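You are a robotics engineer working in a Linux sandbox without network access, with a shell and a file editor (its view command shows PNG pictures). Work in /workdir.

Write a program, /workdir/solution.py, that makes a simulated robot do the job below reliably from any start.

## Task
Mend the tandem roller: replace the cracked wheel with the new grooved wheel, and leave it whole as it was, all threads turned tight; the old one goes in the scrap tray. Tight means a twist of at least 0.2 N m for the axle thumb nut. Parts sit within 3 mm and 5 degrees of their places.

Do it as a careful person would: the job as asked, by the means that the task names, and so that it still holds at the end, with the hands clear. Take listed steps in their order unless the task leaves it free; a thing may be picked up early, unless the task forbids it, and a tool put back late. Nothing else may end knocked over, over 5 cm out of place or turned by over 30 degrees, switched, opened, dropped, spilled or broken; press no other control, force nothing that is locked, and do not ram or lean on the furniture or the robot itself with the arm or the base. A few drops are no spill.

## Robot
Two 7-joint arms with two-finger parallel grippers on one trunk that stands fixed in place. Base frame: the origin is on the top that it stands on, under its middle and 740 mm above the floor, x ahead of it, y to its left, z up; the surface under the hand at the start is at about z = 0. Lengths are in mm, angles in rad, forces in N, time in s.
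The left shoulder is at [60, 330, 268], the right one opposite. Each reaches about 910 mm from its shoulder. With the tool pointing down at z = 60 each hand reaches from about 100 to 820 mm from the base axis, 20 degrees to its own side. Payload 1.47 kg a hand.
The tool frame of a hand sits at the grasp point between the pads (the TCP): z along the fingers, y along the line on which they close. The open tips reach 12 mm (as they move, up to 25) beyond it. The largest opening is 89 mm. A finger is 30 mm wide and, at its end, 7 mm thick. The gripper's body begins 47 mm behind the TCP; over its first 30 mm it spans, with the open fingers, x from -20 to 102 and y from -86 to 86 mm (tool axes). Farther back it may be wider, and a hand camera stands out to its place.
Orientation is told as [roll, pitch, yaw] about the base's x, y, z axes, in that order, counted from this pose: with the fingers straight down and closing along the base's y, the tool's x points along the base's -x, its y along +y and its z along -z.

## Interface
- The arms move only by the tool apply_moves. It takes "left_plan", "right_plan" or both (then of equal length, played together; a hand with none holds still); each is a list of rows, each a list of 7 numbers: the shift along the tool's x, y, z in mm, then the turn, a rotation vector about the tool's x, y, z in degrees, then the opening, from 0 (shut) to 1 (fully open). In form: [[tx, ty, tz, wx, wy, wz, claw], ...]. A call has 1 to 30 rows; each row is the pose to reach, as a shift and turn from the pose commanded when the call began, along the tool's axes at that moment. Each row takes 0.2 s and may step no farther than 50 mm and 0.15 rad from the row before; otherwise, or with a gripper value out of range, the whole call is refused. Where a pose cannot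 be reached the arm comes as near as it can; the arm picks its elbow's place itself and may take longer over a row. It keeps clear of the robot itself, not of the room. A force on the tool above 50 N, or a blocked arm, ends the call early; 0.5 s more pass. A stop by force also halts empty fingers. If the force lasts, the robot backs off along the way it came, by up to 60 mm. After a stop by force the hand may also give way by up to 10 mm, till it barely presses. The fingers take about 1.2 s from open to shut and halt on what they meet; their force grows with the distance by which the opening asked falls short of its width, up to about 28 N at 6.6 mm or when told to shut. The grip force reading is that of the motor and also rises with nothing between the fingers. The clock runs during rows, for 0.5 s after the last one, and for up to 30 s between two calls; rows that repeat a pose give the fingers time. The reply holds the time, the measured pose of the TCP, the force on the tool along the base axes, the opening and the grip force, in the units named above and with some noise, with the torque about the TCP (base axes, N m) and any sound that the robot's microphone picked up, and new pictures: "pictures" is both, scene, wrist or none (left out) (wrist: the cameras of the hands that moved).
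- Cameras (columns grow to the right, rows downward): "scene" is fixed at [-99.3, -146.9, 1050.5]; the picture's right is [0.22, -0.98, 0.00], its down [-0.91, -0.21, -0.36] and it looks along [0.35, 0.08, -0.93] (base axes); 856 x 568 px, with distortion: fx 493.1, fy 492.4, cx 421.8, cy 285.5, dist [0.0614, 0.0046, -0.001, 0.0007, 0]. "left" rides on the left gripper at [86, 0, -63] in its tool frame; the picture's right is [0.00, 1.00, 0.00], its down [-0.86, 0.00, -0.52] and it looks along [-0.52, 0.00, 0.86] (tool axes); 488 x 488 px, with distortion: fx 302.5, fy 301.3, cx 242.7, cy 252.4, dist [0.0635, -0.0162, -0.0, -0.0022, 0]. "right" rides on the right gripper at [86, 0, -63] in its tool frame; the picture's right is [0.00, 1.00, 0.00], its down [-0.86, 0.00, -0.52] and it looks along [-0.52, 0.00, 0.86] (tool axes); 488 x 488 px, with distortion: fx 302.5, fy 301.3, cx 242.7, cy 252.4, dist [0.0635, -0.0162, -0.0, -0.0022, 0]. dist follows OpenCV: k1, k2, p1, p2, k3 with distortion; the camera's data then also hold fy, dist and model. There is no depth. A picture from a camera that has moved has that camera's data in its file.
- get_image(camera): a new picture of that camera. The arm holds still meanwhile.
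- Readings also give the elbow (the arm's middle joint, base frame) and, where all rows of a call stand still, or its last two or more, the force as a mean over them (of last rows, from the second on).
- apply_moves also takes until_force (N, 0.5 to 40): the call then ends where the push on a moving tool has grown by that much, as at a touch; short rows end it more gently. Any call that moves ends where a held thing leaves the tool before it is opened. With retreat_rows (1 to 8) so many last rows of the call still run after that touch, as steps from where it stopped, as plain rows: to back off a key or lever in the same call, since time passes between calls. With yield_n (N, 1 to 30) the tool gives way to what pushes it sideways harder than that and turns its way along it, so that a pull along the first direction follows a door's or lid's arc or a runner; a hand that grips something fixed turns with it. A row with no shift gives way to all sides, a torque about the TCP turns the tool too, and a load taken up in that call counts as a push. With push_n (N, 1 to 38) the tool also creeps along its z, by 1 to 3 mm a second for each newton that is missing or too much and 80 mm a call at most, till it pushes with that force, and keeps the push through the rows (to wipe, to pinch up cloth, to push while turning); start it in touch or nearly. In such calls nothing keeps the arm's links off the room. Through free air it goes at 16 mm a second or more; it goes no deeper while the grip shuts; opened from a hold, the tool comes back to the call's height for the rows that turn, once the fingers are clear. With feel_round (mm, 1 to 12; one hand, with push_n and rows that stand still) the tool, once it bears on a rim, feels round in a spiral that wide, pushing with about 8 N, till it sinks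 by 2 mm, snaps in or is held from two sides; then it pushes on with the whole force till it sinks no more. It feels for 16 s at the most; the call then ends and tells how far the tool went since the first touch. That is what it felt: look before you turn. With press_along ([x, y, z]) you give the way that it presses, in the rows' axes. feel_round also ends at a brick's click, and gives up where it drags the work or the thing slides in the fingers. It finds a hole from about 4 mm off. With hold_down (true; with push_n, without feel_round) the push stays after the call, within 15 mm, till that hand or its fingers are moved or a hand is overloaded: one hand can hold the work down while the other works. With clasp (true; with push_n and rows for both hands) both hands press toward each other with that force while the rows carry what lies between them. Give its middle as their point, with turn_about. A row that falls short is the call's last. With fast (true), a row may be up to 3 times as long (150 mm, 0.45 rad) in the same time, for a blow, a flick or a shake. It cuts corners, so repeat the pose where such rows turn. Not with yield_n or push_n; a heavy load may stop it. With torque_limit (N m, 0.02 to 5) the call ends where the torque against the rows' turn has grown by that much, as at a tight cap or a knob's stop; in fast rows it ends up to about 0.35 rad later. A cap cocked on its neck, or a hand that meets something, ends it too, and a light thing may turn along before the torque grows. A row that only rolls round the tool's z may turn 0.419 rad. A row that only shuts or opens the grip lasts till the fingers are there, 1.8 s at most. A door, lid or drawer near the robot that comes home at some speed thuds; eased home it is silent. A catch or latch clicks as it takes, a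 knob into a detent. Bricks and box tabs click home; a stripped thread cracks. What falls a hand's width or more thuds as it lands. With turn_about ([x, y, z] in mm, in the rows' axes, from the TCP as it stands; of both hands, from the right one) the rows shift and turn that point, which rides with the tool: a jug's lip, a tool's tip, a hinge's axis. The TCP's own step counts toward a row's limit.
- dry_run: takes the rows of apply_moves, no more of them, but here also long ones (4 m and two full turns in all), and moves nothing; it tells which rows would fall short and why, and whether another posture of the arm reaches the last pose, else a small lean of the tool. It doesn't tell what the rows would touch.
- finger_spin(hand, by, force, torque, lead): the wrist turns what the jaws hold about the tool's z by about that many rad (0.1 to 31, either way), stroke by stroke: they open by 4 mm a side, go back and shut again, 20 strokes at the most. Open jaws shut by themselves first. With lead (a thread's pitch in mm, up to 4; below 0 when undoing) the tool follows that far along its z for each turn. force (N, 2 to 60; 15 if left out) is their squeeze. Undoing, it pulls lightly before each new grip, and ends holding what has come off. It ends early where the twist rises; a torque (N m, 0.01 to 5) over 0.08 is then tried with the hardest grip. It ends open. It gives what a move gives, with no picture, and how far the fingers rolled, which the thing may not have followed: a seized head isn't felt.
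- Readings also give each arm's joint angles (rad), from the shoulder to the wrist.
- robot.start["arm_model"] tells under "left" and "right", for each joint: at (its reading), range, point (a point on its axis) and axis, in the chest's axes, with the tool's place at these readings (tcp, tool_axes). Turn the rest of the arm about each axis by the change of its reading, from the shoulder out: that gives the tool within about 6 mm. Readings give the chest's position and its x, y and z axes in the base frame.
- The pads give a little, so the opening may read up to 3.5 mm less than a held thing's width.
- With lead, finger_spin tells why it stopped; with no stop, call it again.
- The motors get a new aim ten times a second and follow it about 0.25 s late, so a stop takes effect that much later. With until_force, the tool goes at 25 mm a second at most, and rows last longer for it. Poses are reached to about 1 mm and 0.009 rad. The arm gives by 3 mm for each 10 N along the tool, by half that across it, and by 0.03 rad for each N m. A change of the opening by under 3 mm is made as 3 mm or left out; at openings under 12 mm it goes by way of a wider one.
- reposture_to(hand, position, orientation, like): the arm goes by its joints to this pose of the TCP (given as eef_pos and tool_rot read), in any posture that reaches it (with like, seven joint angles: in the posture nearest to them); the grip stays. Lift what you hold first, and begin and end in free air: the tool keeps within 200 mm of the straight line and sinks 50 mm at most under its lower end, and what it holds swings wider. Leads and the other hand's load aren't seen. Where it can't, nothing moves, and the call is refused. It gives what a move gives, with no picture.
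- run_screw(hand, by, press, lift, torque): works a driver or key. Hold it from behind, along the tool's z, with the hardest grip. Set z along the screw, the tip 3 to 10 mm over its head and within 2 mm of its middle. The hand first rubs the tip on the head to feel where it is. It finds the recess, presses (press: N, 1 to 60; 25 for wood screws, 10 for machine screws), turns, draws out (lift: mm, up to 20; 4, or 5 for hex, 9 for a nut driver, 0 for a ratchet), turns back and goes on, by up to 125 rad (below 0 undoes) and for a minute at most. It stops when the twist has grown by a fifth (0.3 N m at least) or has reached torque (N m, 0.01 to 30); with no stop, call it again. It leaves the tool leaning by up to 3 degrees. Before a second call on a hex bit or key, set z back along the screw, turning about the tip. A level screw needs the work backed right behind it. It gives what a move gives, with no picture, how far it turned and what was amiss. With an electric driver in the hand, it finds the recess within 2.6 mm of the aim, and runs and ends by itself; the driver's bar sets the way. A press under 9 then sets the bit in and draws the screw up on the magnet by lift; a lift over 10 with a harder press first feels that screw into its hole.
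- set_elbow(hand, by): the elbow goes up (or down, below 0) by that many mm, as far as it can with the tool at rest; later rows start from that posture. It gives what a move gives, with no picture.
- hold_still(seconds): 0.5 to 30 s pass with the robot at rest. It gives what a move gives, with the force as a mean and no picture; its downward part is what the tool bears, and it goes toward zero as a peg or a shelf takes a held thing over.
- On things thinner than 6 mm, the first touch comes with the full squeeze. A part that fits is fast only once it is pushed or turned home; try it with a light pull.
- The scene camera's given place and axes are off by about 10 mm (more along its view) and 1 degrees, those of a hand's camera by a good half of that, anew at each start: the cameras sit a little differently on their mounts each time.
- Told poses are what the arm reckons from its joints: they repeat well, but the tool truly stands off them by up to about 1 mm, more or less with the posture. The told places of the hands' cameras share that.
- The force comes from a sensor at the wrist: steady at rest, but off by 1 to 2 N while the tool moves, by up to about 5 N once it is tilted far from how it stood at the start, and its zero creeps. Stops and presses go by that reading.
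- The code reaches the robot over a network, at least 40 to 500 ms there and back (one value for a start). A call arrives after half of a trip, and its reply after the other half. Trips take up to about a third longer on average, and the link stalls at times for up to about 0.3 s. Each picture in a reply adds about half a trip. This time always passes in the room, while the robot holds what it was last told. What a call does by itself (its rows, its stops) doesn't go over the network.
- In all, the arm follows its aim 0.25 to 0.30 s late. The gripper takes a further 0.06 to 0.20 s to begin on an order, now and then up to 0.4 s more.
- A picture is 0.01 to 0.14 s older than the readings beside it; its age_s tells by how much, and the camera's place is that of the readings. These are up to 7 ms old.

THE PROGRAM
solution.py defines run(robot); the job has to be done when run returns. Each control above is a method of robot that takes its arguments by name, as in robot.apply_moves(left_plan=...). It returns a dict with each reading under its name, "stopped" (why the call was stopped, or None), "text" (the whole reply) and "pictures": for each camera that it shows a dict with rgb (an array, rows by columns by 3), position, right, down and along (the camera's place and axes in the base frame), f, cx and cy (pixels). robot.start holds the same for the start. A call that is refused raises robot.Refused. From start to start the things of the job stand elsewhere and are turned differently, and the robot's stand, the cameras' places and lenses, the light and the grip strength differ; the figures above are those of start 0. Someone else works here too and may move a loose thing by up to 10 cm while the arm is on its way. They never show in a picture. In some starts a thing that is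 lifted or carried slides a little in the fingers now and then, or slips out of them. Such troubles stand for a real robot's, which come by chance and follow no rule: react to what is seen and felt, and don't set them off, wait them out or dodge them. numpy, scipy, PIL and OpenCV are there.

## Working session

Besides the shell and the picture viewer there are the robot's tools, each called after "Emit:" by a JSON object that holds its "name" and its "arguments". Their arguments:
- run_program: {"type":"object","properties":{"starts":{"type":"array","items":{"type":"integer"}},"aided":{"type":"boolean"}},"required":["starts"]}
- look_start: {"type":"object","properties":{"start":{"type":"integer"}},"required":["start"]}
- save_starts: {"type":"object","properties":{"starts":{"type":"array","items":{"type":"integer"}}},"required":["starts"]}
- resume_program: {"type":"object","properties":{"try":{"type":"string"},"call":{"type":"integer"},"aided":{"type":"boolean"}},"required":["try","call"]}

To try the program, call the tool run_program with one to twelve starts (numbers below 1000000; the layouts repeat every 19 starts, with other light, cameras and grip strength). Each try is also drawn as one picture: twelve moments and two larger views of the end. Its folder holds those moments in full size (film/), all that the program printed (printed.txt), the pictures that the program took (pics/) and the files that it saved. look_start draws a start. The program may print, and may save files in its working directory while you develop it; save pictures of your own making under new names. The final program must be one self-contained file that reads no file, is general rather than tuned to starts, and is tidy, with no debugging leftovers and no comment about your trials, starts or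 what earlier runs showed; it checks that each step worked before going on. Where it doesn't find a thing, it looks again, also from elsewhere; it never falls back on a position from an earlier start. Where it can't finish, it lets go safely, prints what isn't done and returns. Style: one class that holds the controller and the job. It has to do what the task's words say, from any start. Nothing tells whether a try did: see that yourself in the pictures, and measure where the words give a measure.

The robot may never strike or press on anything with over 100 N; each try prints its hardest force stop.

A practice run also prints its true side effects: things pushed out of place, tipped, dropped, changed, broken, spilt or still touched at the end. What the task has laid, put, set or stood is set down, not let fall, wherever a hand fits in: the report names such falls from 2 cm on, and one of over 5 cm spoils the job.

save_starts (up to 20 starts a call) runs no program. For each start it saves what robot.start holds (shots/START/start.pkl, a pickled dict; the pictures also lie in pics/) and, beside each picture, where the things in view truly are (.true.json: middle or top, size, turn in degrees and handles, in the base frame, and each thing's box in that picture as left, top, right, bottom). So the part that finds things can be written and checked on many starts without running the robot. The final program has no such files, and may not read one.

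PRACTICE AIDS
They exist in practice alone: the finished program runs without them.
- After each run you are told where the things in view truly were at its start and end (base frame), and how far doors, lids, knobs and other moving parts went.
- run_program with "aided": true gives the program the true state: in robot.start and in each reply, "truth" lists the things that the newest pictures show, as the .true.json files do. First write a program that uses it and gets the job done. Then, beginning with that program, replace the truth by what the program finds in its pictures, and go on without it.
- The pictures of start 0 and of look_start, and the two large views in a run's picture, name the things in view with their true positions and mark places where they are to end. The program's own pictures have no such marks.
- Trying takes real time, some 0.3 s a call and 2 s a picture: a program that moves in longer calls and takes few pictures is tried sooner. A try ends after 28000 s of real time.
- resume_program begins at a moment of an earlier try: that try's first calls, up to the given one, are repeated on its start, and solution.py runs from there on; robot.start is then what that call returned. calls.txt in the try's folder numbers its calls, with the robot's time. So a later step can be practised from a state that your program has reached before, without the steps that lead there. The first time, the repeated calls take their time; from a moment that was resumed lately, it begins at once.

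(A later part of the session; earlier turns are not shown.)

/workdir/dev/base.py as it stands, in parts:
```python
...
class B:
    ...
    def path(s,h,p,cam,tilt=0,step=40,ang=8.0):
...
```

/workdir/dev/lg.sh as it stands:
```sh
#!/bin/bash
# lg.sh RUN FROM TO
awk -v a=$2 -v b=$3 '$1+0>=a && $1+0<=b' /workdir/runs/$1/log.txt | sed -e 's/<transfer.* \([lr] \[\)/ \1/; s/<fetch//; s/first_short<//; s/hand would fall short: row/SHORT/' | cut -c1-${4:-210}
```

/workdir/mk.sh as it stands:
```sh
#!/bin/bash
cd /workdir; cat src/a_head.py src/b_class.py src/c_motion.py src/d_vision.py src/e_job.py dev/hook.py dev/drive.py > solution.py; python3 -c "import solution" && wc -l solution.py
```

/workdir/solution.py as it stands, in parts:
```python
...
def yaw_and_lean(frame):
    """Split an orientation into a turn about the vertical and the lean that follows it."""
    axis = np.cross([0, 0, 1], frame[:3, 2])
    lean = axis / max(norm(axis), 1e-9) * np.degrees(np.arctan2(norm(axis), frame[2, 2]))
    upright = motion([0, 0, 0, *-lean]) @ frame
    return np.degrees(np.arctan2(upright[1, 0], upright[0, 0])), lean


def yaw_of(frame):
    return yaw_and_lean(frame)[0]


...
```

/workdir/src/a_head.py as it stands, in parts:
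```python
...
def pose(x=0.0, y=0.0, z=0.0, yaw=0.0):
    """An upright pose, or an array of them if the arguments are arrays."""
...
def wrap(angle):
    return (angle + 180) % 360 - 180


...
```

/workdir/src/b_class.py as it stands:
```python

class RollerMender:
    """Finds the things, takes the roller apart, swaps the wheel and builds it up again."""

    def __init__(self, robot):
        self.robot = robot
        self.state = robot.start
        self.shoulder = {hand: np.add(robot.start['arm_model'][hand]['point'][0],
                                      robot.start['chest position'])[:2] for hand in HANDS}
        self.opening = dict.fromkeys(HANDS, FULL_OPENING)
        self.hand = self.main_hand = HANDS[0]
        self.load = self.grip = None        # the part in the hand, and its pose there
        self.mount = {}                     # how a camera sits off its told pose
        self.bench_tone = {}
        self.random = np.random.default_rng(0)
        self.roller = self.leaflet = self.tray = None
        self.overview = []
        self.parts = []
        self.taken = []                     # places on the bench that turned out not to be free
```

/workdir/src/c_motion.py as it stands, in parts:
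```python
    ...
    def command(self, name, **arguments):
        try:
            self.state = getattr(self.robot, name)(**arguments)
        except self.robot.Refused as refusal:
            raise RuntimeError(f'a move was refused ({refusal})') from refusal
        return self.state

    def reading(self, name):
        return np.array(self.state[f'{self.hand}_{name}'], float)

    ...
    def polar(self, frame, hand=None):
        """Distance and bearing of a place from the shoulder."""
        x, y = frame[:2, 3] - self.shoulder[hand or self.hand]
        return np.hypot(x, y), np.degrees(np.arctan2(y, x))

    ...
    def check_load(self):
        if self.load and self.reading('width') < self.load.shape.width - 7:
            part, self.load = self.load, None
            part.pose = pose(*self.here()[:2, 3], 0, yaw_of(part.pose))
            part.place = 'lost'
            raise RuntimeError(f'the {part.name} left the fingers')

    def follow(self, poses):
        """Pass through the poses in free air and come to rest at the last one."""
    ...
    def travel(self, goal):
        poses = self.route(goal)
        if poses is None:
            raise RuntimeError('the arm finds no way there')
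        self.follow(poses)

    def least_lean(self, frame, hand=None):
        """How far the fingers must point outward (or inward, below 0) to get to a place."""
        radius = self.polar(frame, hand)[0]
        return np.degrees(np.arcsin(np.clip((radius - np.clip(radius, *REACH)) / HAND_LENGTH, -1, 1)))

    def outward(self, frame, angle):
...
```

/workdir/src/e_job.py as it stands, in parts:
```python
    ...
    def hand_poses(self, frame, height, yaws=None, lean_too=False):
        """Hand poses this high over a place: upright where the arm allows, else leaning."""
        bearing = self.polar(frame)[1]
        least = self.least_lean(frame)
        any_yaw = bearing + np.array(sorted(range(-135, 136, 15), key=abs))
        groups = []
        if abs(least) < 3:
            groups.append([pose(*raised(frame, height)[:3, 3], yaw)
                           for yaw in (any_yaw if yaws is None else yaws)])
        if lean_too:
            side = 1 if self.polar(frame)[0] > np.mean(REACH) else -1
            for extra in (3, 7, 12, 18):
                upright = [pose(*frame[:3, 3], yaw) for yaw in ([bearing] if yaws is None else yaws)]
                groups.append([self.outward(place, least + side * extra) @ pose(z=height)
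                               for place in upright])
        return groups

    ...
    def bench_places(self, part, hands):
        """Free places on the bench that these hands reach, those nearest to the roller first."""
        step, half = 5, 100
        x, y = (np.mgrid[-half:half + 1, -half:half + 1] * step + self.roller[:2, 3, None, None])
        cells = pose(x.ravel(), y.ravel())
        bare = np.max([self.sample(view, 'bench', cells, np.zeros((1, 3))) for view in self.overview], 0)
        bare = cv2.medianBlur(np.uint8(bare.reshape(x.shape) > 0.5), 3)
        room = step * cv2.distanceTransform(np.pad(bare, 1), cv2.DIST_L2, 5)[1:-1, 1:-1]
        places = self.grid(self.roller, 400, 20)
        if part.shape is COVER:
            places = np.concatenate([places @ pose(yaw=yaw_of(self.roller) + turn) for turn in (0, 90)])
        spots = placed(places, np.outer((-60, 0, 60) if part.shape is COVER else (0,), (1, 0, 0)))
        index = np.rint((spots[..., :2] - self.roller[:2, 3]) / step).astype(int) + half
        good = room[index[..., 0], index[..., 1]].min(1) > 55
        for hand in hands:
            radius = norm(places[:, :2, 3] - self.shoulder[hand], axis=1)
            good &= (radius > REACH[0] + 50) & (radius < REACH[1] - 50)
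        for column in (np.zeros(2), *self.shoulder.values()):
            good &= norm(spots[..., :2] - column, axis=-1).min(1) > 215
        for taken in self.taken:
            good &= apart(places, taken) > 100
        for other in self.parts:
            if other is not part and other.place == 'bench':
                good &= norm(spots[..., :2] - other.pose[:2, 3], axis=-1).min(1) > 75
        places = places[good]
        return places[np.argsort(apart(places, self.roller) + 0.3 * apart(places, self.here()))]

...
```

Emit:
{"name": "run_program", "arguments": {"starts": [0,5,2,9,10,12,14,8], "aided": true}}

```text
start 0: the program ran to its end; ended at 44 s after 39 calls; force stops 0; side effects: none; picture: runs/014_start0/film.png
truly, at the start (base frame, mm): grooved wheel middle [317.0, 239.0, 7.0], turned 117.0 degrees; grooved wheel middle [135.0, 61.0, 13.0], turned -90.0 degrees; carriage cover middle [143.0, 100.0, 34.0], turned -90.0 degrees; axle thumb nut middle [135.0, 139.0, 45.0], turned -90.0 degrees; axle thumb nut middle [135.0, 61.0, 45.0], turned -90.0 degrees; cracked wheel middle [135.0, 139.0, 13.0], turned -90.0 degrees; scrap tray top [120.0, -200.0, 4.0], turned -90.0 degrees; leaflet middle [494.0, 183.0, 133.0], turned -85.0 degrees; scrap tray middle [120.0, -200.0, 15.0], turned -90.0 degrees
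truly, at the end (base frame, mm): grooved wheel middle [317.0, 239.0, 7.0], turned 117.0 degrees; grooved wheel middle [135.0, 61.0, 13.0], turned -90.0 degrees; carriage cover middle [143.0, 100.0, 34.0], turned -90.0 degrees; axle thumb nut middle [135.0, 139.0, 45.0], turned -90.0 degrees; axle thumb nut middle [135.0, 61.0, 45.0], turned -90.0 degrees; cracked wheel middle [135.0, 139.0, 13.0], turned -90.0 degrees; scrap tray top [120.0, -200.0, 4.0], turned -90.0 degrees; spline coil middle [850.0, 515.0, 434.0], turned 85.0 degrees
FAIL NameError("name '_fmt' is not defined")

start 5: the program ran to its end; ended at 61 s after 39 calls; force stops 0; side effects: none; picture: runs/014_start5/film.png
truly, at the start (base frame, mm): grooved wheel middle [296.0, 436.0, 7.0], turned 127.0 degrees; grooved wheel middle [185.0, 211.0, 13.0], turned -90.0 degrees; carriage cover middle [193.0, 250.0, 34.0], turned -90.0 degrees; axle thumb nut middle [185.0, 289.0, 45.0], turned -90.0 degrees; axle thumb nut middle [185.0, 211.0, 45.0], turned -90.0 degrees; cracked wheel middle [185.0, 289.0, 13.0], turned -90.0 degrees; scrap tray top [170.0, -50.0, 4.0], turned -90.0 degrees; leaflet middle [523.0, 240.0, 133.0], turned -97.0 degrees; short offcut middle [805.0, 4.0, 422.0], turned 88.0 degrees; scrap tray middle [170.0, -50.0, 15.0], turned -90.0 degrees; short offcut middle [870.0, 16.0, 422.0], turned 89.0 degrees; tandem roller carriage middle [193.0, 250.0, 24.0], turned -90.0 degrees
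truly, at the end (base frame, mm): grooved wheel middle [296.0, 436.0, 7.0], turned 127.0 degrees; grooved wheel middle [185.0, 211.0, 13.0], turned -90.0 degrees; carriage cover middle [193.0, 250.0, 34.0], turned -90.0 degrees; axle thumb nut middle [185.0, 289.0, 45.0], turned -90.0 degrees; axle thumb nut middle [185.0, 211.0, 45.0], turned -90.0 degrees; cracked wheel middle [185.0, 289.0, 13.0], turned -90.0 degrees; scrap tray top [170.0, -50.0, 4.0], turned -90.0 degrees; leaflet middle [523.0, 240.0, 133.0], turned -97.0 degrees
FAIL NameError("name '_fmt' is not defined")

start 2: the program ran to its end; ended at 44 s after 39 calls; force stops 0; side effects: none; picture: runs/014_start2/film.png
truly, at the start (base frame, mm): grooved wheel middle [269.0, 237.0, 7.0], turned 64.0 degrees; grooved wheel middle [185.0, 61.0, 13.0], turned -90.0 degrees; carriage cover middle [193.0, 100.0, 34.0], turned -90.0 degrees; axle thumb nut middle [185.0, 139.0, 45.0], turned -90.0 degrees; axle thumb nut middle [185.0, 61.0, 45.0], turned -90.0 degrees; cracked wheel middle [185.0, 139.0, 13.0], turned -90.0 degrees; scrap tray top [170.0, -200.0, 4.0], turned -90.0 degrees; leaflet middle [517.0, 10.0, 133.0], turned -89.0 degrees; tandem roller carriage middle [193.0, 100.0, 24.0], turned -90.0 degrees; scrap tray middle [170.0, -200.0, 15.0], turned -90.0 degrees
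truly, at the end (base frame, mm): grooved wheel middle [269.0, 237.0, 7.0], turned 64.0 degrees; grooved wheel middle [185.0, 61.0, 13.0], turned -90.0 degrees; carriage cover middle [193.0, 100.0, 34.0], turned -90.0 degrees; axle thumb nut middle [185.0, 139.0, 45.0], turned -90.0 degrees; axle thumb nut middle [185.0, 61.0, 45.0], turned -90.0 degrees; cracked wheel middle [185.0, 139.0, 13.0], turned -90.0 degrees; scrap tray top [170.0, -200.0, 4.0], turned -90.0 degrees
FAIL NameError("name '_fmt' is not defined")

start 9: the program ran to its end; ended at 60 s after 39 calls; force stops 0; side effects: none; picture: runs/014_start9/film.png
truly, at the start (base frame, mm): grooved wheel middle [66.0, 173.0, 7.0], turned 85.0 degrees; grooved wheel middle [185.0, 61.0, 13.0], turned -90.0 degrees; carriage cover middle [193.0, 100.0, 34.0], turned -90.0 degrees; axle thumb nut middle [185.0, 139.0, 45.0], turned -90.0 degrees; axle thumb nut middle [185.0, 61.0, 45.0], turned -90.0 degrees; cracked wheel middle [185.0, 139.0, 13.0], turned -90.0 degrees; scrap tray top [170.0, -200.0, 4.0], turned -90.0 degrees; leaflet middle [535.0, 32.0, 133.0], turned -81.0 degrees; tandem roller carriage middle [193.0, 100.0, 24.0], turned -90.0 degrees; scrap tray middle [170.0, -200.0, 15.0], turned -90.0 degrees
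truly, at the end (base frame, mm): grooved wheel middle [66.0, 173.0, 7.0], turned 85.0 degrees; grooved wheel middle [185.0, 61.0, 13.0], turned -90.0 degrees; carriage cover middle [193.0, 100.0, 34.0], turned -90.0 degrees; axle thumb nut middle [185.0, 139.0, 45.0], turned -90.0 degrees; axle thumb nut middle [185.0, 61.0, 45.0], turned -90.0 degrees; cracked wheel middle [185.0, 139.0, 13.0], turned -90.0 degrees; scrap tray top [170.0, -200.0, 4.0], turned -90.0 degrees
FAIL NameError("name '_fmt' is not defined")

start 10: the program ran to its end; ended at 57 s after 39 calls; force stops 0; side effects: none; picture: runs/014_start10/film.png
truly, at the start (base frame, mm): grooved wheel middle [323.0, 131.0, 7.0], turned -101.0 degrees; grooved wheel middle [235.0, -189.0, 13.0], turned -90.0 degrees; carriage cover middle [243.0, -150.0, 34.0], turned -90.0 degrees; axle thumb nut middle [235.0, -111.0, 45.0], turned -90.0 degrees; axle thumb nut middle [235.0, -189.0, 45.0], turned -90.0 degrees; cracked wheel middle [235.0, -111.0, 13.0], turned -90.0 degrees; scrap tray top [220.0, -450.0, 4.0], turned -90.0 degrees; leaflet middle [561.0, -165.0, 133.0], turned -87.0 degrees; scrap tray middle [220.0, -450.0, 15.0], turned -90.0 degrees; tandem roller carriage middle [243.0, -150.0, 24.0], turned -90.0 degrees
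truly, at the end (base frame, mm): grooved wheel middle [323.0, 131.0, 7.0], turned -101.0 degrees; grooved wheel middle [235.0, -189.0, 13.0], turned -90.0 degrees; carriage cover middle [243.0, -150.0, 34.0], turned -90.0 degrees; axle thumb nut middle [235.0, -111.0, 45.0], turned -90.0 degrees; axle thumb nut middle [235.0, -189.0, 45.0], turned -90.0 degrees; cracked wheel middle [235.0, -111.0, 13.0], turned -90.0 degrees; scrap tray top [220.0, -450.0, 4.0], turned -90.0 degrees
FAIL NameError("name '_fmt' is not defined")

start 12: the program ran to its end; ended at 42 s after 39 calls; force stops 0; side effects: none; picture: runs/014_start12/film.png
truly, at the start (base frame, mm): grooved wheel middle [143.0, -9.0, 7.0], turned 161.0 degrees; grooved wheel middle [489.0, -65.0, 13.0], turned 0.0 degrees; carriage cover middle [450.0, -57.0, 34.0], turned 0.0 degrees; axle thumb nut middle [411.0, -65.0, 45.0], turned 0.0 degrees; axle thumb nut middle [489.0, -65.0, 45.0], turned 0.0 degrees; cracked wheel middle [411.0, -65.0, 13.0], turned 0.0 degrees; scrap tray top [750.0, -80.0, 4.0], turned 0.0 degrees; leaflet middle [585.0, 208.0, 133.0], turned 19.0 degrees; tandem roller carriage middle [450.0, -57.0, 24.0], turned 0.0 degrees
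truly, at the end (base frame, mm): grooved wheel middle [143.0, -9.0, 7.0], turned 161.0 degrees; grooved wheel middle [489.0, -65.0, 13.0], turned 0.0 degrees; carriage cover middle [450.0, -57.0, 34.0], turned 0.0 degrees; axle thumb nut middle [411.0, -65.0, 45.0], turned 0.0 degrees; axle thumb nut middle [489.0, -65.0, 45.0], turned 0.0 degrees; cracked wheel middle [411.0, -65.0, 13.0], turned 0.0 degrees; scrap tray top [750.0, -80.0, 4.0], turned 0.0 degrees; short offcut middle [696.0, 555.0, 422.0], turned 178.0 degrees; short offcut middle [684.0, 620.0, 422.0], turned 179.0 degrees; short offcut middle [696.0, 685.0, 422.0], turned -177.0 degrees
FAIL NameError("name '_fmt' is not defined")

start 14: the program ran to its end; ended at 50 s after 39 calls; force stops 0; side effects: none; picture: runs/014_start14/film.png
truly, at the start (base frame, mm): grooved wheel middle [188.0, -94.0, 7.0], turned -79.0 degrees; grooved wheel middle [389.0, -65.0, 13.0], turned 0.0 degrees; carriage cover middle [350.0, -57.0, 34.0], turned 0.0 degrees; axle thumb nut middle [311.0, -65.0, 45.0], turned 0.0 degrees; axle thumb nut middle [389.0, -65.0, 45.0], turned 0.0 degrees; cracked wheel middle [311.0, -65.0, 13.0], turned 0.0 degrees; scrap tray top [650.0, -80.0, 4.0], turned 0.0 degrees; leaflet middle [481.0, 155.0, 133.0], turned 8.0 degrees; tandem roller carriage middle [350.0, -57.0, 24.0], turned 0.0 degrees; scrap tray middle [650.0, -80.0, 15.0], turned 0.0 degrees
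truly, at the end (base frame, mm): grooved wheel middle [188.0, -94.0, 7.0], turned -79.0 degrees; grooved wheel middle [389.0, -65.0, 13.0], turned 0.0 degrees; carriage cover middle [350.0, -57.0, 34.0], turned 0.0 degrees; axle thumb nut middle [311.0, -65.0, 45.0], turned 0.0 degrees; axle thumb nut middle [389.0, -65.0, 45.0], turned 0.0 degrees; cracked wheel middle [311.0, -65.0, 13.0], turned 0.0 degrees; scrap tray top [650.0, -80.0, 4.0], turned 0.0 degrees; short offcut middle [596.0, 555.0, 422.0], turned 178.0 degrees; short offcut middle [584.0, 620.0, 422.0], turned 179.0 degrees
FAIL NameError("name '_fmt' is not defined")

start 8: the program ran to its end; ended at 47 s after 39 calls; force stops 0; side effects: none; picture: runs/014_start8/film.png
truly, at the start (base frame, mm): grooved wheel middle [767.0, 147.0, 7.0], turned -7.0 degrees; grooved wheel middle [511.0, 65.0, 13.0], turned 180.0 degrees; carriage cover middle [550.0, 57.0, 34.0], turned 180.0 degrees; axle thumb nut middle [589.0, 65.0, 45.0], turned 180.0 degrees; axle thumb nut middle [511.0, 65.0, 45.0], turned 180.0 degrees; cracked wheel middle [589.0, 65.0, 13.0], turned 180.0 degrees; scrap tray top [250.0, 80.0, 4.0], turned 180.0 degrees; leaflet middle [555.0, -172.0, 133.0], turned -173.0 degrees; scrap tray middle [250.0, 80.0, 15.0], turned 180.0 degrees; tandem roller carriage middle [550.0, 57.0, 24.0], turned 180.0 degrees
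truly, at the end (base frame, mm): grooved wheel middle [767.0, 147.0, 7.0], turned -7.0 degrees; grooved wheel middle [511.0, 65.0, 13.0], turned 180.0 degrees; carriage cover middle [550.0, 57.0, 34.0], turned 180.0 degrees; axle thumb nut middle [589.0, 65.0, 45.0], turned 180.0 degrees; axle thumb nut middle [511.0, 65.0, 45.0], turned 180.0 degrees; cracked wheel middle [589.0, 65.0, 13.0], turned 180.0 degrees; scrap tray top [250.0, 80.0, 4.0], turned 180.0 degrees; short offcut middle [304.0, -555.0, 422.0], turned -2.0 degrees
FAIL NameError("name '_fmt' is not defined")
```

```bash
cd /workdir && cat >> dev/hook.py <<'E'
def _fmt(x):
    if isinstance(x,np.ndarray):
        if x.shape==(4,4): return '<%.1f %.1f %.1f y%.1f l%.1f>'%(*x[:3,3],yaw_of(x),norm(yaw_and_lean(x)[1]))
        return str(np.round(x,2).tolist())
    if isinstance(x,(float,np.floating)): return '%.2f'%x
    if isinstance(x,(list,tuple)): return '['+', '.join(_fmt(y) for y in x)+']'
    if isinstance(x,SimpleNamespace): return getattr(x,'name','?')
    return str(x)
E
./mk.sh; cat > dev/lint.py <<'E'
import ast,builtins,sys
src=open(sys.argv[1] if len(sys.argv)>1 else '/workdir/solution.py').read(); t=ast.parse(src)
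defs=set(dir(builtins))
for n in ast.walk(t):
    if isinstance(n,ast.Name) and isinstance(n.ctx,ast.Store): defs.add(n.id)
    elif isinstance(n,(ast.FunctionDef,ast.ClassDef)): defs.add(n.name)
    elif isinstance(n,ast.arg): defs.add(n.arg)
    elif isinstance(n,ast.alias): defs.add((n.asname or n.name).split('.')[0])
    elif isinstance(n,ast.ExceptHandler) and n.name: defs.add(n.name)
for n in ast.walk(t):
    if isinstance(n,ast.Name) and n.id not in defs: print('undefined',n.id,n.lineno)
cls=[c for c in t.body if isinstance(c,ast.ClassDef) and c.name=='RollerMender'][0]
meth={f.name:f for f in cls.body if isinstance(f,ast.FunctionDef)}
attrs={n.attr for n in ast.walk(cls) if isinstance(n,ast.Attribute) and isinstance(n.ctx,ast.Store)}
used=set()
for n in ast.walk(t):
    if isinstance(n,ast.Attribute): used.add(n.attr)
for n in ast.walk(cls):
    if isinstance(n,ast.Attribute) and isinstance(n.value,ast.Name) and n.value.id=='self' and n.attr not in meth and n.attr not in attrs: print('no attr',n.attr,n.lineno)
    if isinstance(n,ast.Call) and isinstance(n.func,ast.Attribute) and isinstance(n.func.value,ast.Name) and n.func.value.id=='self' and n.func.attr in meth:
        f=meth[n.func.attr]; names=[a.arg for a in f.args.args if a.arg!='self']; need=len(names)-len(f.args.defaults)
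        if any(isinstance(a,ast.Starred) for a in n.args): continue
        given=set(names[:len(n.args)])|{k.arg for k in n.keywords}
        if (len(n.args)>len(names) and not f.args.vararg) or not set(names[:need])<=given or (not f.args.kwarg and not given-{None}<=set(names)): print('bad call',n.func.attr,n.lineno)
print('unused methods',[m for m in meth if m not in used and m!='__init__'])
names={n.id for n in ast.walk(t) if isinstance(n,ast.Name) and isinstance(n.ctx,ast.Load)}
print('unused globals',[n.id for s in t.body if isinstance(s,ast.Assign) for n in ast.walk(s) if isinstance(n,ast.Name) and isinstance(n.ctx,ast.Store) and n.id not in names]+[f.name for f in t.body if isinstance(f,ast.FunctionDef) and f.name not in names and f.name!='run'])
E
python3 dev/lint.py; dev/lg.sh 014_start5 1 39 150 | cut -c1-140 | tail -22
```

```text
1181 solution.py
unused methods []
unused globals []
19 29.6 pic left look<look<panorama<survey
20 32.1 apply_ roll<panorama<survey<mend l [471.6, 330.0, 508.8] yaw -70.2 lean 0.1 F [0.1, 0.3, 0.2] Tz 0.01 w 88.8 g 0.1 q [-0.2, -0.0, 0.
21 32.1 pic left look<look<panorama<survey
22 34.6 apply_ roll<panorama<survey<mend l [471.6, 330.1, 508.6] yaw -140.0 lean 0.2 F [0.4, -0.1, -0.1] Tz 0.01 w 88.8 g 0.1 q [-0.1, -0.0,
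23 34.6 pic left look<look<panorama<survey
24 34.6 dry route<travel<survey
25 40.7 apply_ follow<travel<survey<mend l [472.1, 329.9, 509.6] yaw 0.3 lean 0.3 F [0.4, -0.1, 0.0] Tz 0.01 w 88.8 g 0.0 q [-0.2, -0.0, 0.2
26 40.7 dry route<travel<survey
27 42.6 apply_ follow<travel<survey<mend r [472.1, -329.7, 508.8] yaw -0.3 lean 0.3 F [0.0, -0.1, -0.1] Tz 0.0 w 88.8 g 0.1 q [0.3, -0.0, -0
28 44.9 apply_ roll<panorama<survey<mend r [472.2, -329.4, 509.8] yaw 140.3 lean 0.3 F [0.0, 0.0, -0.1] Tz 0.0 w 88.8 g 0.0 q [0.3, -0.0, -0
29 44.9 pic right look<look<panorama<survey
30 47.5 apply_ roll<panorama<survey<mend r [472.3, -329.5, 509.4] yaw 70.0 lean 0.3 F [0.0, -0.1, -0.1] Tz 0.01 w 88.8 g 0.0 q [0.3, -0.0, -
31 47.5 pic right look<look<panorama<survey
32 50.0 apply_ roll<panorama<survey<mend r [472.0, -329.5, 508.7] yaw 0.1 lean 0.2 F [-0.1, 0.0, 0.1] Tz 0.01 w 88.8 g 0.2 q [0.3, -0.0, -0.
33 50.0 pic right look<look<panorama<survey
34 52.5 apply_ roll<panorama<survey<mend r [472.2, -329.7, 508.8] yaw -70.1 lean 0.4 F [0.1, -0.1, 0.0] Tz 0.0 w 88.8 g 0.1 q [0.2, -0.0, -0
35 52.5 pic right look<look<panorama<survey
36 55.0 apply_ roll<panorama<survey<mend r [472.1, -329.4, 509.0] yaw -140.1 lean 0.3 F [0.1, 0.0, -0.1] Tz 0.0 w 88.8 g 0.1 q [0.2, -0.0, -
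37 55.0 pic right look<look<panorama<survey
38 55.0 dry route<travel<survey
39 61.1 apply_ follow<travel<survey<mend r [472.2, -330.7, 509.0] yaw -0.0 lean 0.3 F [0.1, -0.2, -0.1] Tz 0.0 w 88.8 g 0.0 q [0.2, -0.0, -0
39 61.1 Traceback (most recent call last):
```

Emit:
{"name": "run_program", "arguments": {"starts": [0,5,9,10], "aided": true}}

```text
start 0: the program ran to its end; ended at 666 s after 468 calls; force stops 0; side effects: none; picture: runs/015_start0/film.png
truly, at the start (base frame, mm): grooved wheel middle [317.0, 239.0, 7.0], turned 117.0 degrees; grooved wheel middle [135.0, 61.0, 13.0], turned -90.0 degrees; carriage cover middle [143.0, 100.0, 34.0], turned -90.0 degrees; axle thumb nut middle [135.0, 139.0, 45.0], turned -90.0 degrees; axle thumb nut middle [135.0, 61.0, 45.0], turned -90.0 degrees; cracked wheel middle [135.0, 139.0, 13.0], turned -90.0 degrees; scrap tray top [120.0, -200.0, 4.0], turned -90.0 degrees; leaflet middle [494.0, 183.0, 133.0], turned -85.0 degrees; scrap tray middle [120.0, -200.0, 15.0], turned -90.0 degrees
truly, at the end (base frame, mm): grooved wheel middle [135.0, 140.0, 13.0], turned -16.0 degrees; grooved wheel middle [135.0, 61.0, 13.0], turned -90.0 degrees; carriage cover middle [142.0, 100.0, 33.0], turned -90.0 degrees; axle thumb nut middle [135.0, 139.0, 45.0], turned -152.0 degrees; axle thumb nut middle [135.0, 62.0, 45.0], turned -146.0 degrees; cracked wheel middle [120.0, -200.0, 11.0], turned -90.0 degrees; scrap tray top [120.0, -200.0, 4.0], turned -90.0 degrees; tandem roller carriage middle [143.0, 100.0, 24.0], turned -90.0 degrees; scrap tray middle [120.0, -200.0, 15.0], turned -90.0 degrees; leaflet middle [494.0, 183.0, 133.0], turned -85.0 degrees
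DONE tw0.31 tw0.30

start 5: the program ran to its end; ended at 219 s after 204 calls; force stops 0; side effects: none; picture: runs/015_start5/film.png
truly, at the start (base frame, mm): grooved wheel middle [296.0, 436.0, 7.0], turned 127.0 degrees; grooved wheel middle [185.0, 211.0, 13.0], turned -90.0 degrees; carriage cover middle [193.0, 250.0, 34.0], turned -90.0 degrees; axle thumb nut middle [185.0, 289.0, 45.0], turned -90.0 degrees; axle thumb nut middle [185.0, 211.0, 45.0], turned -90.0 degrees; cracked wheel middle [185.0, 289.0, 13.0], turned -90.0 degrees; scrap tray top [170.0, -50.0, 4.0], turned -90.0 degrees; leaflet middle [523.0, 240.0, 133.0], turned -97.0 degrees; short offcut middle [805.0, 4.0, 422.0], turned 88.0 degrees; scrap tray middle [170.0, -50.0, 15.0], turned -90.0 degrees; short offcut middle [870.0, 16.0, 422.0], turned 89.0 degrees; tandem roller carriage middle [193.0, 250.0, 24.0], turned -90.0 degrees
truly, at the end (base frame, mm): grooved wheel middle [296.0, 436.0, 7.0], turned 127.0 degrees; grooved wheel middle [185.0, 211.0, 13.0], turned -90.0 degrees; carriage cover middle [193.0, 250.0, 34.0], turned -90.0 degrees; axle thumb nut middle [185.0, 289.0, 45.0], turned -90.0 degrees; axle thumb nut middle [185.0, 211.0, 45.0], turned -90.0 degrees; cracked wheel middle [185.0, 289.0, 13.0], turned -90.0 degrees; scrap tray top [170.0, -50.0, 4.0], turned -90.0 degrees; tandem roller carriage middle [193.0, 250.0, 24.0], turned -90.0 degrees; leaflet middle [523.0, 240.0, 133.0], turned -97.0 degrees; scrap tray middle [170.0, -50.0, 15.0], turned -90.0 degrees
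FAIL RuntimeError('thumb nut: the hand has no room to turn') 100:thumb nut:the hand has no room to turn 119:thumb nut:the hand has no room to turn 140:thumb nut:the hand has no room to turn 159:thumb nut:the hand has no room to turn 179:thumb nut:the hand has no room to turn 202:thumb nut:the hand has no room to turn

start 9: the program ran to its end; ended at 938 s after 522 calls; force stops 0; side effects: none; picture: runs/015_start9/film.png
truly, at the start (base frame, mm): grooved wheel middle [66.0, 173.0, 7.0], turned 85.0 degrees; grooved wheel middle [185.0, 61.0, 13.0], turned -90.0 degrees; carriage cover middle [193.0, 100.0, 34.0], turned -90.0 degrees; axle thumb nut middle [185.0, 139.0, 45.0], turned -90.0 degrees; axle thumb nut middle [185.0, 61.0, 45.0], turned -90.0 degrees; cracked wheel middle [185.0, 139.0, 13.0], turned -90.0 degrees; scrap tray top [170.0, -200.0, 4.0], turned -90.0 degrees; leaflet middle [535.0, 32.0, 133.0], turned -81.0 degrees; tandem roller carriage middle [193.0, 100.0, 24.0], turned -90.0 degrees; scrap tray middle [170.0, -200.0, 15.0], turned -90.0 degrees
truly, at the end (base frame, mm): grooved wheel middle [185.0, 139.0, 13.0], turned 1.0 degrees; grooved wheel middle [185.0, 61.0, 13.0], turned -92.0 degrees; carriage cover middle [193.0, 101.0, 33.0], turned -90.0 degrees; axle thumb nut middle [185.0, 139.0, 45.0], turned -146.0 degrees; axle thumb nut middle [185.0, 61.0, 45.0], turned -68.0 degrees; cracked wheel middle [171.0, -199.0, 11.0], turned -88.0 degrees; scrap tray top [170.0, -200.0, 4.0], turned -90.0 degrees; tandem roller carriage middle [193.0, 100.0, 24.0], turned -90.0 degrees; scrap tray middle [170.0, -200.0, 15.0], turned -90.0 degrees; leaflet middle [535.0, 32.0, 133.0], turned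 -81.0 degrees
DONE tw0.32 436:thumb nut:the fingers did not close on it tw0.29

start 10: the program ran to its end; ended at 927 s after 629 calls; force stops 0; side effects: none; picture: runs/015_start10/film.png
truly, at the start (base frame, mm): grooved wheel middle [323.0, 131.0, 7.0], turned -101.0 degrees; grooved wheel middle [235.0, -189.0, 13.0], turned -90.0 degrees; carriage cover middle [243.0, -150.0, 34.0], turned -90.0 degrees; axle thumb nut middle [235.0, -111.0, 45.0], turned -90.0 degrees; axle thumb nut middle [235.0, -189.0, 45.0], turned -90.0 degrees; cracked wheel middle [235.0, -111.0, 13.0], turned -90.0 degrees; scrap tray top [220.0, -450.0, 4.0], turned -90.0 degrees; leaflet middle [561.0, -165.0, 133.0], turned -87.0 degrees; scrap tray middle [220.0, -450.0, 15.0], turned -90.0 degrees; tandem roller carriage middle [243.0, -150.0, 24.0], turned -90.0 degrees
truly, at the end (base frame, mm): grooved wheel middle [235.0, -111.0, 13.0], turned -107.0 degrees; grooved wheel middle [235.0, -189.0, 13.0], turned -93.0 degrees; carriage cover middle [243.0, -151.0, 33.0], turned -90.0 degrees; axle thumb nut middle [235.0, -111.0, 45.0], turned -102.0 degrees; axle thumb nut middle [235.0, -189.0, 45.0], turned 175.0 degrees; cracked wheel middle [219.0, -449.0, 11.0], turned -90.0 degrees; scrap tray top [220.0, -450.0, 4.0], turned -90.0 degrees; tandem roller carriage middle [243.0, -150.0, 24.0], turned -90.0 degrees; scrap tray middle [220.0, -450.0, 15.0], turned -90.0 degrees; leaflet middle [561.0, -165.0, 133.0], turned -87.0 degrees
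DONE 299:new wheel:the arm did not get through (out of reac tw0.25 tw0.27
```

```bash
cd /workdir; dev/lg.sh 015_start5 40 100 200 | grep -v "dry route.*SHORT" | cut -c1-190| tail -42; echo; dev/lg.sh 015_start10 294 302 230; echo;  dev/lg.sh 015_start9 426 440 230
```

```text
40 61.7 dry route<travel<use
41 66.1 apply_ follow<travel<use<survey l [472.2, 330.3, 510.0] yaw 0.3 lean 0.2 F [0.2, 0.1, -0.2] Tz 0.01 w 88.8 g 0.1 q [-0.2, -0.0, 0.2, 1.2, 0.0, 1.9, 0.0]
42 69.3 repost take_posture<use<survey<mend l [472.6, 329.4, 508.4] yaw -0.0 lean 0.1 F [-0.2, -0.1, 0.2] Tz 0.01 w 88.8 g 0.1 q [1.6, -0.3, -1.3, 1.2, -0.3, 2.0, 0.2]
43 71.0 repost take_posture<use<survey<mend r [472.1, -329.6, 508.7] yaw -0.3 lean 0.2 F [0.1, -0.2, -0.1] Tz 0.0 w 88.8 g 0.0 q [0.3, -0.0, -0.3, 1.2, -0.0, 1.9, 0.0]
54 71.0 dry route<measure_roller<mend
55 71.0 dry route<travel<measure_roller
56 83.2 apply_ follow<travel<measure_roller<mend r [219.3, 244.5, 189.6] yaw 111.8 lean 0.3 F [0.2, -0.2, -0.1] Tz 0.0 w 74.8 g 0.0 q [1.0, 0.5, 0.4, 1.5, -0.2, 1.2, -0.5]
57 83.2 pic right look<look<measure_roller<mend
58 83.2 dry route<measure_roller<mend
59 83.2 dry route<travel<measure_roller
60 87.2 apply_ follow<travel<measure_roller<mend r [194.1, 237.2, 117.9] yaw 77.0 lean 0.2 F [0.0, -0.1, -0.3] Tz 0.01 w 74.8 g 0.0 q [1.1, 0.5, 0.3, 1.7, -0.2, 1.0, 0.1]
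61 87.2 pic right look<look<measure_roller<mend
68 87.2 dry route<measure_roller<mend
69 87.2 dry route<travel<measure_roller
70 95.0 apply_ follow<travel<measure_roller<mend r [184.5, 260.9, 117.2] yaw 6.7 lean 0.1 F [-0.1, 0.1, -0.4] Tz 0.0 w 74.8 g 0.1 q [1.3, 0.6, 0.1, 1.6, -0.0, 1.0, 1.3]
71 95.0 pic right look<look<measure_roller<mend
72 95.0 dry route<measure_roller<mend
73 95.0 dry route<travel<measure_roller
74 99.2 apply_ follow<travel<measure_roller<mend r [176.1, 229.8, 190.4] yaw -28.5 lean 0.1 F [-0.2, 0.0, -0.1] Tz -0.01 w 74.8 g 0.1 q [1.4, 0.4, -0.0, 1.7, 0.0, 1.1, 1.9]
75 99.2 pic right look<look<measure_roller<mend
76 99.2 dry route<measure_roller<mend
77 99.2 dry route<travel<measure_roller
78 103.1 apply_ follow<travel<measure_roller<mend r [192.1, 255.9, 118.4] yaw -63.0 lean 0.3 F [0.2, 0.0, -0.3] Tz 0.0 w 74.8 g 0.1 q [1.4, 0.6, -0.1, 1.6, 0.1, 1.0, 2.4]
79 103.1 pic right look<look<measure_roller<mend
79 103.1 ## calibrate 10 [0.5, 2.04, 7.99, -0.24, 0.34, 0.03, -2.98, -10.86, 1.43] 0.26
79 103.1 ## calibrate 10 [0.56, 2.77, 7.16, -0.1, 0.3, 0.08, -0.05, -0.16, -0.25] 0.23
79 103.1 ## leaflet <427.4 245.0 0.0 y-97.2 l0.0> 22.96
89 103.1 dry route<choose<approach
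91 103.1 dry route<travel<approach
92 118.5 apply_ follow<travel<approach<take r [299.7, 278.1, 124.1] yaw 98.1 lean 0.3 F [0.0, -0.2, -0.3] Tz 0.0 w 40.0 g 0.0 q [0.9, 0.8, 0.4, 1.3, -0.3, 1.1, -0.4]
93 120.7 apply_ follow<travel<approach<take r [185.8, 288.7, 124.6] yaw 108.9 lean 0.2 F [0.1, 0.0, -0.3] Tz 0.0 w 40.0 g 0.1 q [1.1, 0.7, 0.4, 1.4, -0.3, 1.1, -0.4]
94 120.7 pic right look<look<approach<take
94 120.7 ## on roller brass <185.2 289.3 37.0 y-89.9 l0.0> 1.00
94 120.7    truth carriag[193.0, 250.0, 34.0]y-90.0t0 axle th[185.0, 289.0, 45.0]y-90.0t0 cracked[185.0, 289.0, 13.0]y-90.0t0
95 123.1 apply_ follow<settle<take r [185.8, 289.3, 88.3] yaw 108.8 lean 0.3 F [0.1, 0.0, -0.2] Tz 0.01 w 40.0 g 0.0 q [1.1, 0.7, 0.4, 1.4, -0.3, 1.0, -0.3]
96 124.5 apply_ follow<settle<take r [185.5, 289.1, 88.5] yaw 108.3 lean 0.3 F [0.0, -0.1, -0.2] Tz 0.01 w 40.0 g 0.0 q [1.1, 0.7, 0.4, 1.5, -0.3, 1.0, -0.3]
97 126.9 apply_ feel<take r [184.9, 289.9, 64.9] yaw 108.8 lean 0.3 F [0.2, 0.2, -0.1] Tz 0.01 w 40.0 g 0.1 q [1.1, 0.8, 0.4, 1.5, -0.3, 1.0, -0.3]
98 128.4 apply_ follow<settle<take r [184.9, 289.5, 64.3] yaw 108.8 lean 0.3 F [0.1, 0.0, -0.2] Tz 0.01 w 40.0 g 0.1 q [1.1, 0.8, 0.4, 1.5, -0.3, 1.0, -0.3]
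99 128.4 dry roll_range<undo<take right SHORT 3, 4, 5, 6, 7, 8, 9, 10, 11, 12, 13, 14, 15, 16, 17, 18 (row 3: the arm would meet the robot's body; short by 0.0 mm and 0.105 rad; another post
100 128.4 dry roll_range<undo<take right SHORT 3, 4, 5, 6, 7, 8, 9, 10, 11, 12 (row 3: the arm would meet the robot's body; short by 0.0 mm and 0.14 rad; another posture of the arm reaches t
100 128.4 ## TROUBLE thumb nut the hand has no room to turn

294 461.3 pic right look<look<view_tray<check_scrapped
294 461.3 ## recognise red <219.7 -449.9 -0.0 y89.8 l0.0> 0.98
294 461.3    truth cracked[219.0, -449.0, 11.0]y-90.0t0 scrap t[220.0, -450.0, 15.0]y-90.0t0
294 461.3 ## scrapped [[0.98, <217.7 -447.9 4.0 y0.0 l0.0>]]
295 461.3 dry route<choose<approach
296 461.3 dry route<travel<approach
297 469.6 apply_ follow<travel<approach<take r [343.4, 95.7, 87.1] yaw 56.2 lean 0.4 F [-0.2, -0.2, 0.2] Tz 0.01 w 70.0 g 0.1 q [3.1, -0.8, -1.9, 2.0, -0.8, 1.0, 0.6]
298 470.9 apply_ follow<travel<approach<take r [321.4, 124.4, 85.8] yaw 60.2 lean 0.1 F [-0.2, 0.1, 0.1] Tz 0.01 w 70.0 g 0.2 q [3.1, -1.3, -1.6, 1.9, -1.3, 1.4, 0.7] right hand out of reach, approached as far as the arm can: row 
299 472.3 apply_ follow<travel<approach<take r [342.6, 95.6, 87.4] yaw 56.3 lean 0.0 F [-0.3, -0.1, 0.0] Tz 0.01 w 70.0 g 0.1 q [3.0, -1.2, -1.6, 2.0, -1.3, 1.4, 0.8]
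299 472.3 ## TROUBLE new wheel the arm did not get through (out of reach)
300 472.3 pic scene look<look<note<transfer
301 472.3 pic right look<look<note<transfer
301 472.3 ## all grooved[323.0, 131.0, 7.0]t0 spacer [236.0, 10.0, 5.0]t0 grooved[235.0, -189.0, 13.0]t0 spacer [235.0, -189.0, 25.0]t0 carriag[335.0, -11.0, 4.0]t0 axle th[374.0, -150.0, 8.0]t0 axle th[336.0, -230.0, 8.0]t0 crack
302 474.6 apply_ feel<back_off r [343.6, 95.2, 89.5] yaw 56.3 lean 0.1 F [-0.1, 0.0, 0.0] Tz 0.01 w 70.0 g 0.1 q [3.0, -1.2, -1.6, 2.0, -1.3, 1.4, 0.8]

426 759.1 apply_ jaws<let_go<mount_part l [185.2, 139.4, 65.1] yaw -14.6 lean 0.0 F [0.0, -0.1, 0.0] Tz 0.0 w 39.0 g 0.1 q [1.9, -1.1, -1.2, 3.0, -1.1, 1.1, 1.5]
427 760.8 apply_ follow<let_go<mount_part l [185.0, 139.5, 110.4] yaw -14.6 lean 0.0 F [-0.2, 0.0, 0.1] Tz -0.01 w 39.0 g 0.1 q [1.9, -1.2, -1.0, 2.9, -0.9, 1.3, 1.5]
428 760.8 dry route<choose<approach
429 760.8 dry route<travel<approach
430 764.0 apply_ follow<travel<approach<take l [286.1, 19.3, 86.6] yaw -9.3 lean 0.1 F [0.1, -0.3, 0.1] Tz -0.01 w 49.3 g 0.1 q [2.5, -0.8, -1.5, 2.5, -1.0, 1.0, 1.5]
431 764.0 pic left look<look<approach<take
431 764.0 ## recognise brass <285.3 20.3 0.0 y0.0 l0.0> 0.87
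431 764.0    truth axle th[285.0, 20.0, 8.0]y-93.0t0
432 766.3 apply_ follow<settle<take l [284.7, 19.9, 51.4] yaw -8.8 lean 0.3 F [0.1, 0.0, 0.2] Tz -0.01 w 49.3 g 0.1 q [2.6, -0.8, -1.7, 2.5, -1.1, 1.0, 1.6]
433 767.7 apply_ follow<settle<take l [286.3, 19.9, 51.7] yaw -8.7 lean 0.2 F [-0.1, 0.0, 0.2] Tz -0.01 w 49.3 g 0.1 q [2.6, -0.8, -1.7, 2.5, -1.1, 1.0, 1.6]
434 769.1 apply_ follow<settle<take l [285.2, 20.0, 51.5] yaw -9.3 lean 0.3 F [-0.2, 0.0, 0.3] Tz 0.0 w 49.3 g 0.1 q [2.6, -0.8, -1.7, 2.5, -1.1, 1.0, 1.6]
435 771.6 apply_ feel<take l [285.1, 20.6, 27.6] yaw -8.8 lean 0.4 F [-0.2, 0.0, 0.3] Tz 0.0 w 49.3 g 0.1 q [2.6, -0.8, -1.8, 2.5, -1.2, 0.9, 1.6]
436 773.6 apply_ jaws<close_on<take l [285.1, 20.4, 27.5] yaw -8.8 lean 0.5 F [-0.1, 0.0, 0.1] Tz 0.0 w 0.0 g 23.0 q [2.6, -0.8, -1.8, 2.5, -1.2, 0.9, 1.6]
436 773.6 ## TROUBLE thumb nut the fingers did not close on it
437 773.6 pic scene look<look<note<transfer
438 773.6 pic left look<look<note<transfer
438 773.6 ## all grooved[185.0, 140.0, 13.0]t0 grooved[185.0, 62.0, 13.0]t0 carriag[193.0, 101.0, 34.0]t0 axle th[185.0, 140.0, 45.0]t0 axle th[222.0, -44.0, 8.0]t0 cracked[171.0, -199.0, 11.0]t0 tandem [193.0, 101.0, 24.0]t0 scra
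439 776.6 apply_ jaws<back_off l [285.1, 20.4, 27.5] yaw -8.8 lean 0.5 F [-0.1, 0.1, 0.3] Tz 0.0 w 12.2 g 0.1 q [2.6, -0.8, -1.8, 2.5, -1.2, 0.9, 1.6]
440 780.8 apply_ feel<back_off l [285.2, 20.8, 90.0] yaw -8.7 lean 0.5 F [-0.1, -0.1, 0.0] Tz -0.01 w 12.2 g 0.0 q [2.5, -0.8, -1.5, 2.5, -1.0, 1.0, 1.5]
```

```bash
cd /workdir && for r in 015_start10 015_start9 015_start0; do grep "roll<tighten" runs/$r/log.txt | sed -e 's/.*yaw \([-0-9.]*\) lean.*Tz \([-0-9.]*\) w \([0-9.]*\) g \([0-9.]*\).*/\2\/\3/' | tr '\n' ' '; echo; grep "close_on<regrip<tighten" runs/$r/log.txt | tail -1 | sed -e 's/.* w /w /'; grep "## \(ran\|gap\|grip\|twist\)" runs/$r/log.txt | cut -d' ' -f4- | tr '\n' ';'; echo; done; grep -c "settle" runs/015_start*/log.txt runs/013_start1/log.txt; grep -h "close_on\|jaws" runs/015_start10/log.txt | sed -e 's/.* g \([0-9.]*\) q.*/\1/' | sort -n | tail -30 | tr '\n' ' '
```

```text
0.19/26.7 0.13/26.7 0.08/26.7 0.03/26.4 0.19/26.1 0.26/26.4 0.21/26.4 0.16/26.7 0.12/26.7 0.08/26.7 0.04/26.4 0.24/26.1 0.19/26.4 0.18/26.7 0.14/26.7 0.1/26.7 0.24/26.1 0.28/26.4 0.19/26.7 0.19/26.7 0.13/26.7 0.11/26.7 0.06/26.4 0.23/26.1 0.21/26.4 0.19/26.7 0.17/26.7 0.1/26.7 0.03/26.4 0.22/26.1 0.19/26.4 0.13/26.7 
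w 26.1 g 21.3 q [1.7, -1.3, -1.3, 3.0, -1.2, 1.3, -0.4]
grip -0.19 0.70;gap 0.10;grip 0.45 0.97;gap 0.00;grip -1.00 0.85;gap 19.30;gap 0.20;grip -0.01 0.75;gap 0.40;ran down 6.03;twist 0.25 15;grip -0.02 0.88;gap 0.10;ran down 6.03;twist 0.27 15;
0.09/26.9 -0.02/26.2 0.11/25.9 0.18/25.9 0.25/25.9 0.31/26.2 0.24/26.9 0.16/26.9 0.12/26.9 0.03/26.2 0.22/25.9 0.22/26.2 0.25/26.2 0.2/26.9 0.16/26.9 0.11/26.9 0.05/26.2 0.22/25.9 0.29/26.2 0.24/26.9 0.16/26.9 0.08/26.9 
w 26.9 g 28.0 q [2.2, -0.6, -1.2, 2.8, -0.8, 0.8, 1.9]
grip 1.59 0.73;gap 0.20;grip 0.91 0.92;gap -0.20;grip 0.21 0.85;gap 0.60;grip 0.32 0.82;gap 0.50;ran down 6.02;twist 0.32 5;grip 0.05 0.69;gap 0.40;ran down 6.03;twist 0.29 15;
0.1/26.3 0.13/25.9 0.23/25.9 0.3/25.9 0.19/25.9 0.21/25.9 0.3/26.3 
w 25.9 g 27.7 q [1.2, -0.3, 0.1, 2.9, 0.0, 0.6, 1.3]
grip 0.75 0.79;gap -0.10;grip 1.42 0.93;gap -0.10;grip -0.06 0.85;gap 0.30;grip -0.45 0.90;gap 0.70;ran down 6.03;twist 0.31 3;grip -1.07 0.93;gap 0.10;ran down 6.02;twist 0.30 2;
runs/015_start0/log.txt:57
runs/015_start10/log.txt:65
runs/015_start5/log.txt:15
runs/015_start9/log.txt:58
runs/013_start1/log.txt:104
20.6 20.7 20.7 20.7 20.7 20.7 20.7 20.7 20.7 20.7 20.8 20.8 20.8 20.8 20.8 20.8 20.9 20.9 20.9 20.9 21.0 21.0 21.0 21.1 21.1 21.2 21.2 21.3 21.3 21.5 
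```

```bash
cd /workdir && grep "apply_ \(follow<travel\|roll<stroke\)" runs/015_start10/log.txt | awk 'NR>4 && NR<52' | sed -e 's/^\([0-9]*\) [0-9.]* apply_ [a-z]*<[a-z]*<\([a-z_]*\)[^ ]* r \[\([-0-9]*\)[^ ]* \([-0-9]*\)[^ ]* \([-0-9]*\).* q \[\([^,]*\), \([^,]*\), \([^,]*\), \([^,]*\),.*/\1 \2(\3,\4,\5) \6 \7 \8 \9/' | tr '\n' ';'
```

```text
27 survey(472,-330,509) -0.4 -0.0 0.4 1.2;39 survey(472,-330,509) -0.2 -0.0 0.2 1.2;41 63.0 apply_ follow<travel<use<survey l [471.7, 330.1, 509.0] yaw 0.0 lean 0.2 F [0.0, -0.1, -0.2] Tz 0.0 w 88.8 g 0.1 q [0.2, -0.0, -0.2, 1.2, -0.0, 1.9, 0.0];46 measure_roller(229,-142,117) 0.7 -0.6 0.2 2.9;50 measure_roller(217,-171,189) 0.5 -0.9 0.2 2.8;54 measure_roller(238,-145,118) 0.4 -0.7 0.4 2.9;58 measure_roller(243,-157,190) 0.2 -0.9 0.5 2.8;62 measure_roller(211,-153,117) 0.2 -0.9 0.7 3.0;66 measure_roller(204,-122,189) 0.1 -1.0 0.7 2.7;70 measure_roller(215,-127,118) -0.0 -1.0 1.0 2.9;74 measure_roller(192,-150,190) -0.1 -1.3 0.8 2.8;78 measure_roller(220,-134,117) -0.3 -1.3 1.1 2.8;82 approach(235,-110,124) -0.0 -0.8 0.9 2.8;91 undo(234,-110,65) 0.3 -0.4 0.7 2.9;96 undo(235,-110,66) 0.3 -0.4 0.7 2.9;100 undo(235,-110,66) 0.3 -0.4 0.7 2.9;104 undo(235,-110,67) 0.3 -0.4 0.7 2.9;111 undo(235,-110,68) 0.3 -0.4 0.7 2.9;115 undo(235,-110,69) 0.3 -0.4 0.7 2.9;119 undo(235,-110,70) 0.3 -0.4 0.7 2.9;124 undo(235,-110,71) 0.3 -0.4 0.7 2.9;140 lay(374,-149,73) -0.3 -0.1 0.9 2.6;143 lay(374,-149,73) -0.3 -0.1 0.9 2.6;150 approach(234,-188,124) -0.0 -1.0 0.8 3.0;158 undo(234,-189,65) 0.9 -0.6 -0.4 3.1;166 undo(235,-188,66) 0.9 -0.6 -0.4 3.1;171 undo(234,-189,67) 0.9 -0.6 -0.4 3.1;175 undo(235,-188,67) 0.9 -0.6 -0.4 3.1;179 undo(234,-189,68) 0.9 -0.6 -0.4 3.1;183 undo(235,-188,69) 0.9 -0.6 -0.4 3.1;187 undo(234,-189,69) 0.9 -0.6 -0.4 3.1;195 undo(234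,-188,71) 0.9 -0.6 -0.4 3.1;201 lay(336,-229,72) 0.3 -0.3 0.1 2.8;204 lay(335,-229,73) 0.3 -0.3 0.1 2.8;211 approach(243,-150,113) 0.8 -0.6 0.0 2.9;221 lay(334,-9,67) 0.8 0.1 0.1 2.4;224 lay(335,-9,69) 0.8 0.1 0.1 2.4;231 find_cracked_wheel(235,-149,111) 0.9 -0.6 -0.1 2.9;235 approach(233,-110,106) 0.9 -0.5 -0.0 2.9;247 lay(235,10,71) 1.0 0.0 0.1 2.6;250 lay(234,10,71) 1.0 0.0 0.1 2.6;257 approach(235,-110,90) 0.9 -0.4 0.0 2.9;279 view_tray(218,-443,128) -0.5 -1.0 -0.1 3.1;283 lay(220,-449,74) -0.9 -0.8 0.5 3.1;286 lay(219,-449,73) -0.9 -0.8 0.5 3.1;293 view_tray(219,-450,128) 0.2 -1.3 -0.9 3.0;297 approach(343,95,87) 3.1 -0.8 -1.9 2.0;
```

```bash
cd /workdir && cat > dev/ed.py <<'E'
def sub(f,a,b):
    f='/workdir/src/'+f; s=open(f).read(); assert s.count(a)==1,(f,a,s.count(a)); open(f,'w').write(s.replace(a,b))
def between(f,a,b,new):
    f='/workdir/src/'+f; s=open(f).read(); i=s.index(a); j=s.index(b,i+1); open(f,'w').write(s[:i]+new+s[j:])
E
python3 - <<'E'
import sys; sys.path.insert(0,'dev')
from ed import *
sub('c_motion.py','''        self.follow(poses)

''','''        self.follow(poses)
        elbow = inv(pose(*self.shoulder[self.hand], 0, self.polar(goal)[1])) @ pose(*self.reading('elbow'))
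        if abs(elbow[1, 3]) > 70:
            self.command('set_elbow', hand=self.hand, by=200)
            self.check_load()

''')
sub('e_job.py','''        any_yaw = bearing + np.array(sorted(range(-135, 136, 15), key=abs))
''','''        x, y = min((frame[:2, 3] - column for column in self.columns), key=norm)
        any_yaw = sorted(bearing + np.arange(-135, 136, 15),
                         key=lambda yaw: abs(wrap(yaw - np.degrees(np.arctan2(y, x)))))
''')
sub('e_job.py','for column in (np.zeros(2), *self.shoulder.values()):','for column in self.columns:')
sub('b_class.py','''        self.opening =''','''        self.columns = [np.zeros(2), *self.shoulder.values()]       # the trunk and the arms' feet
        self.opening =''')
E
./mk.sh; python3 dev/lint.py
```

```text
1188 solution.py
unused methods []
unused globals []
```

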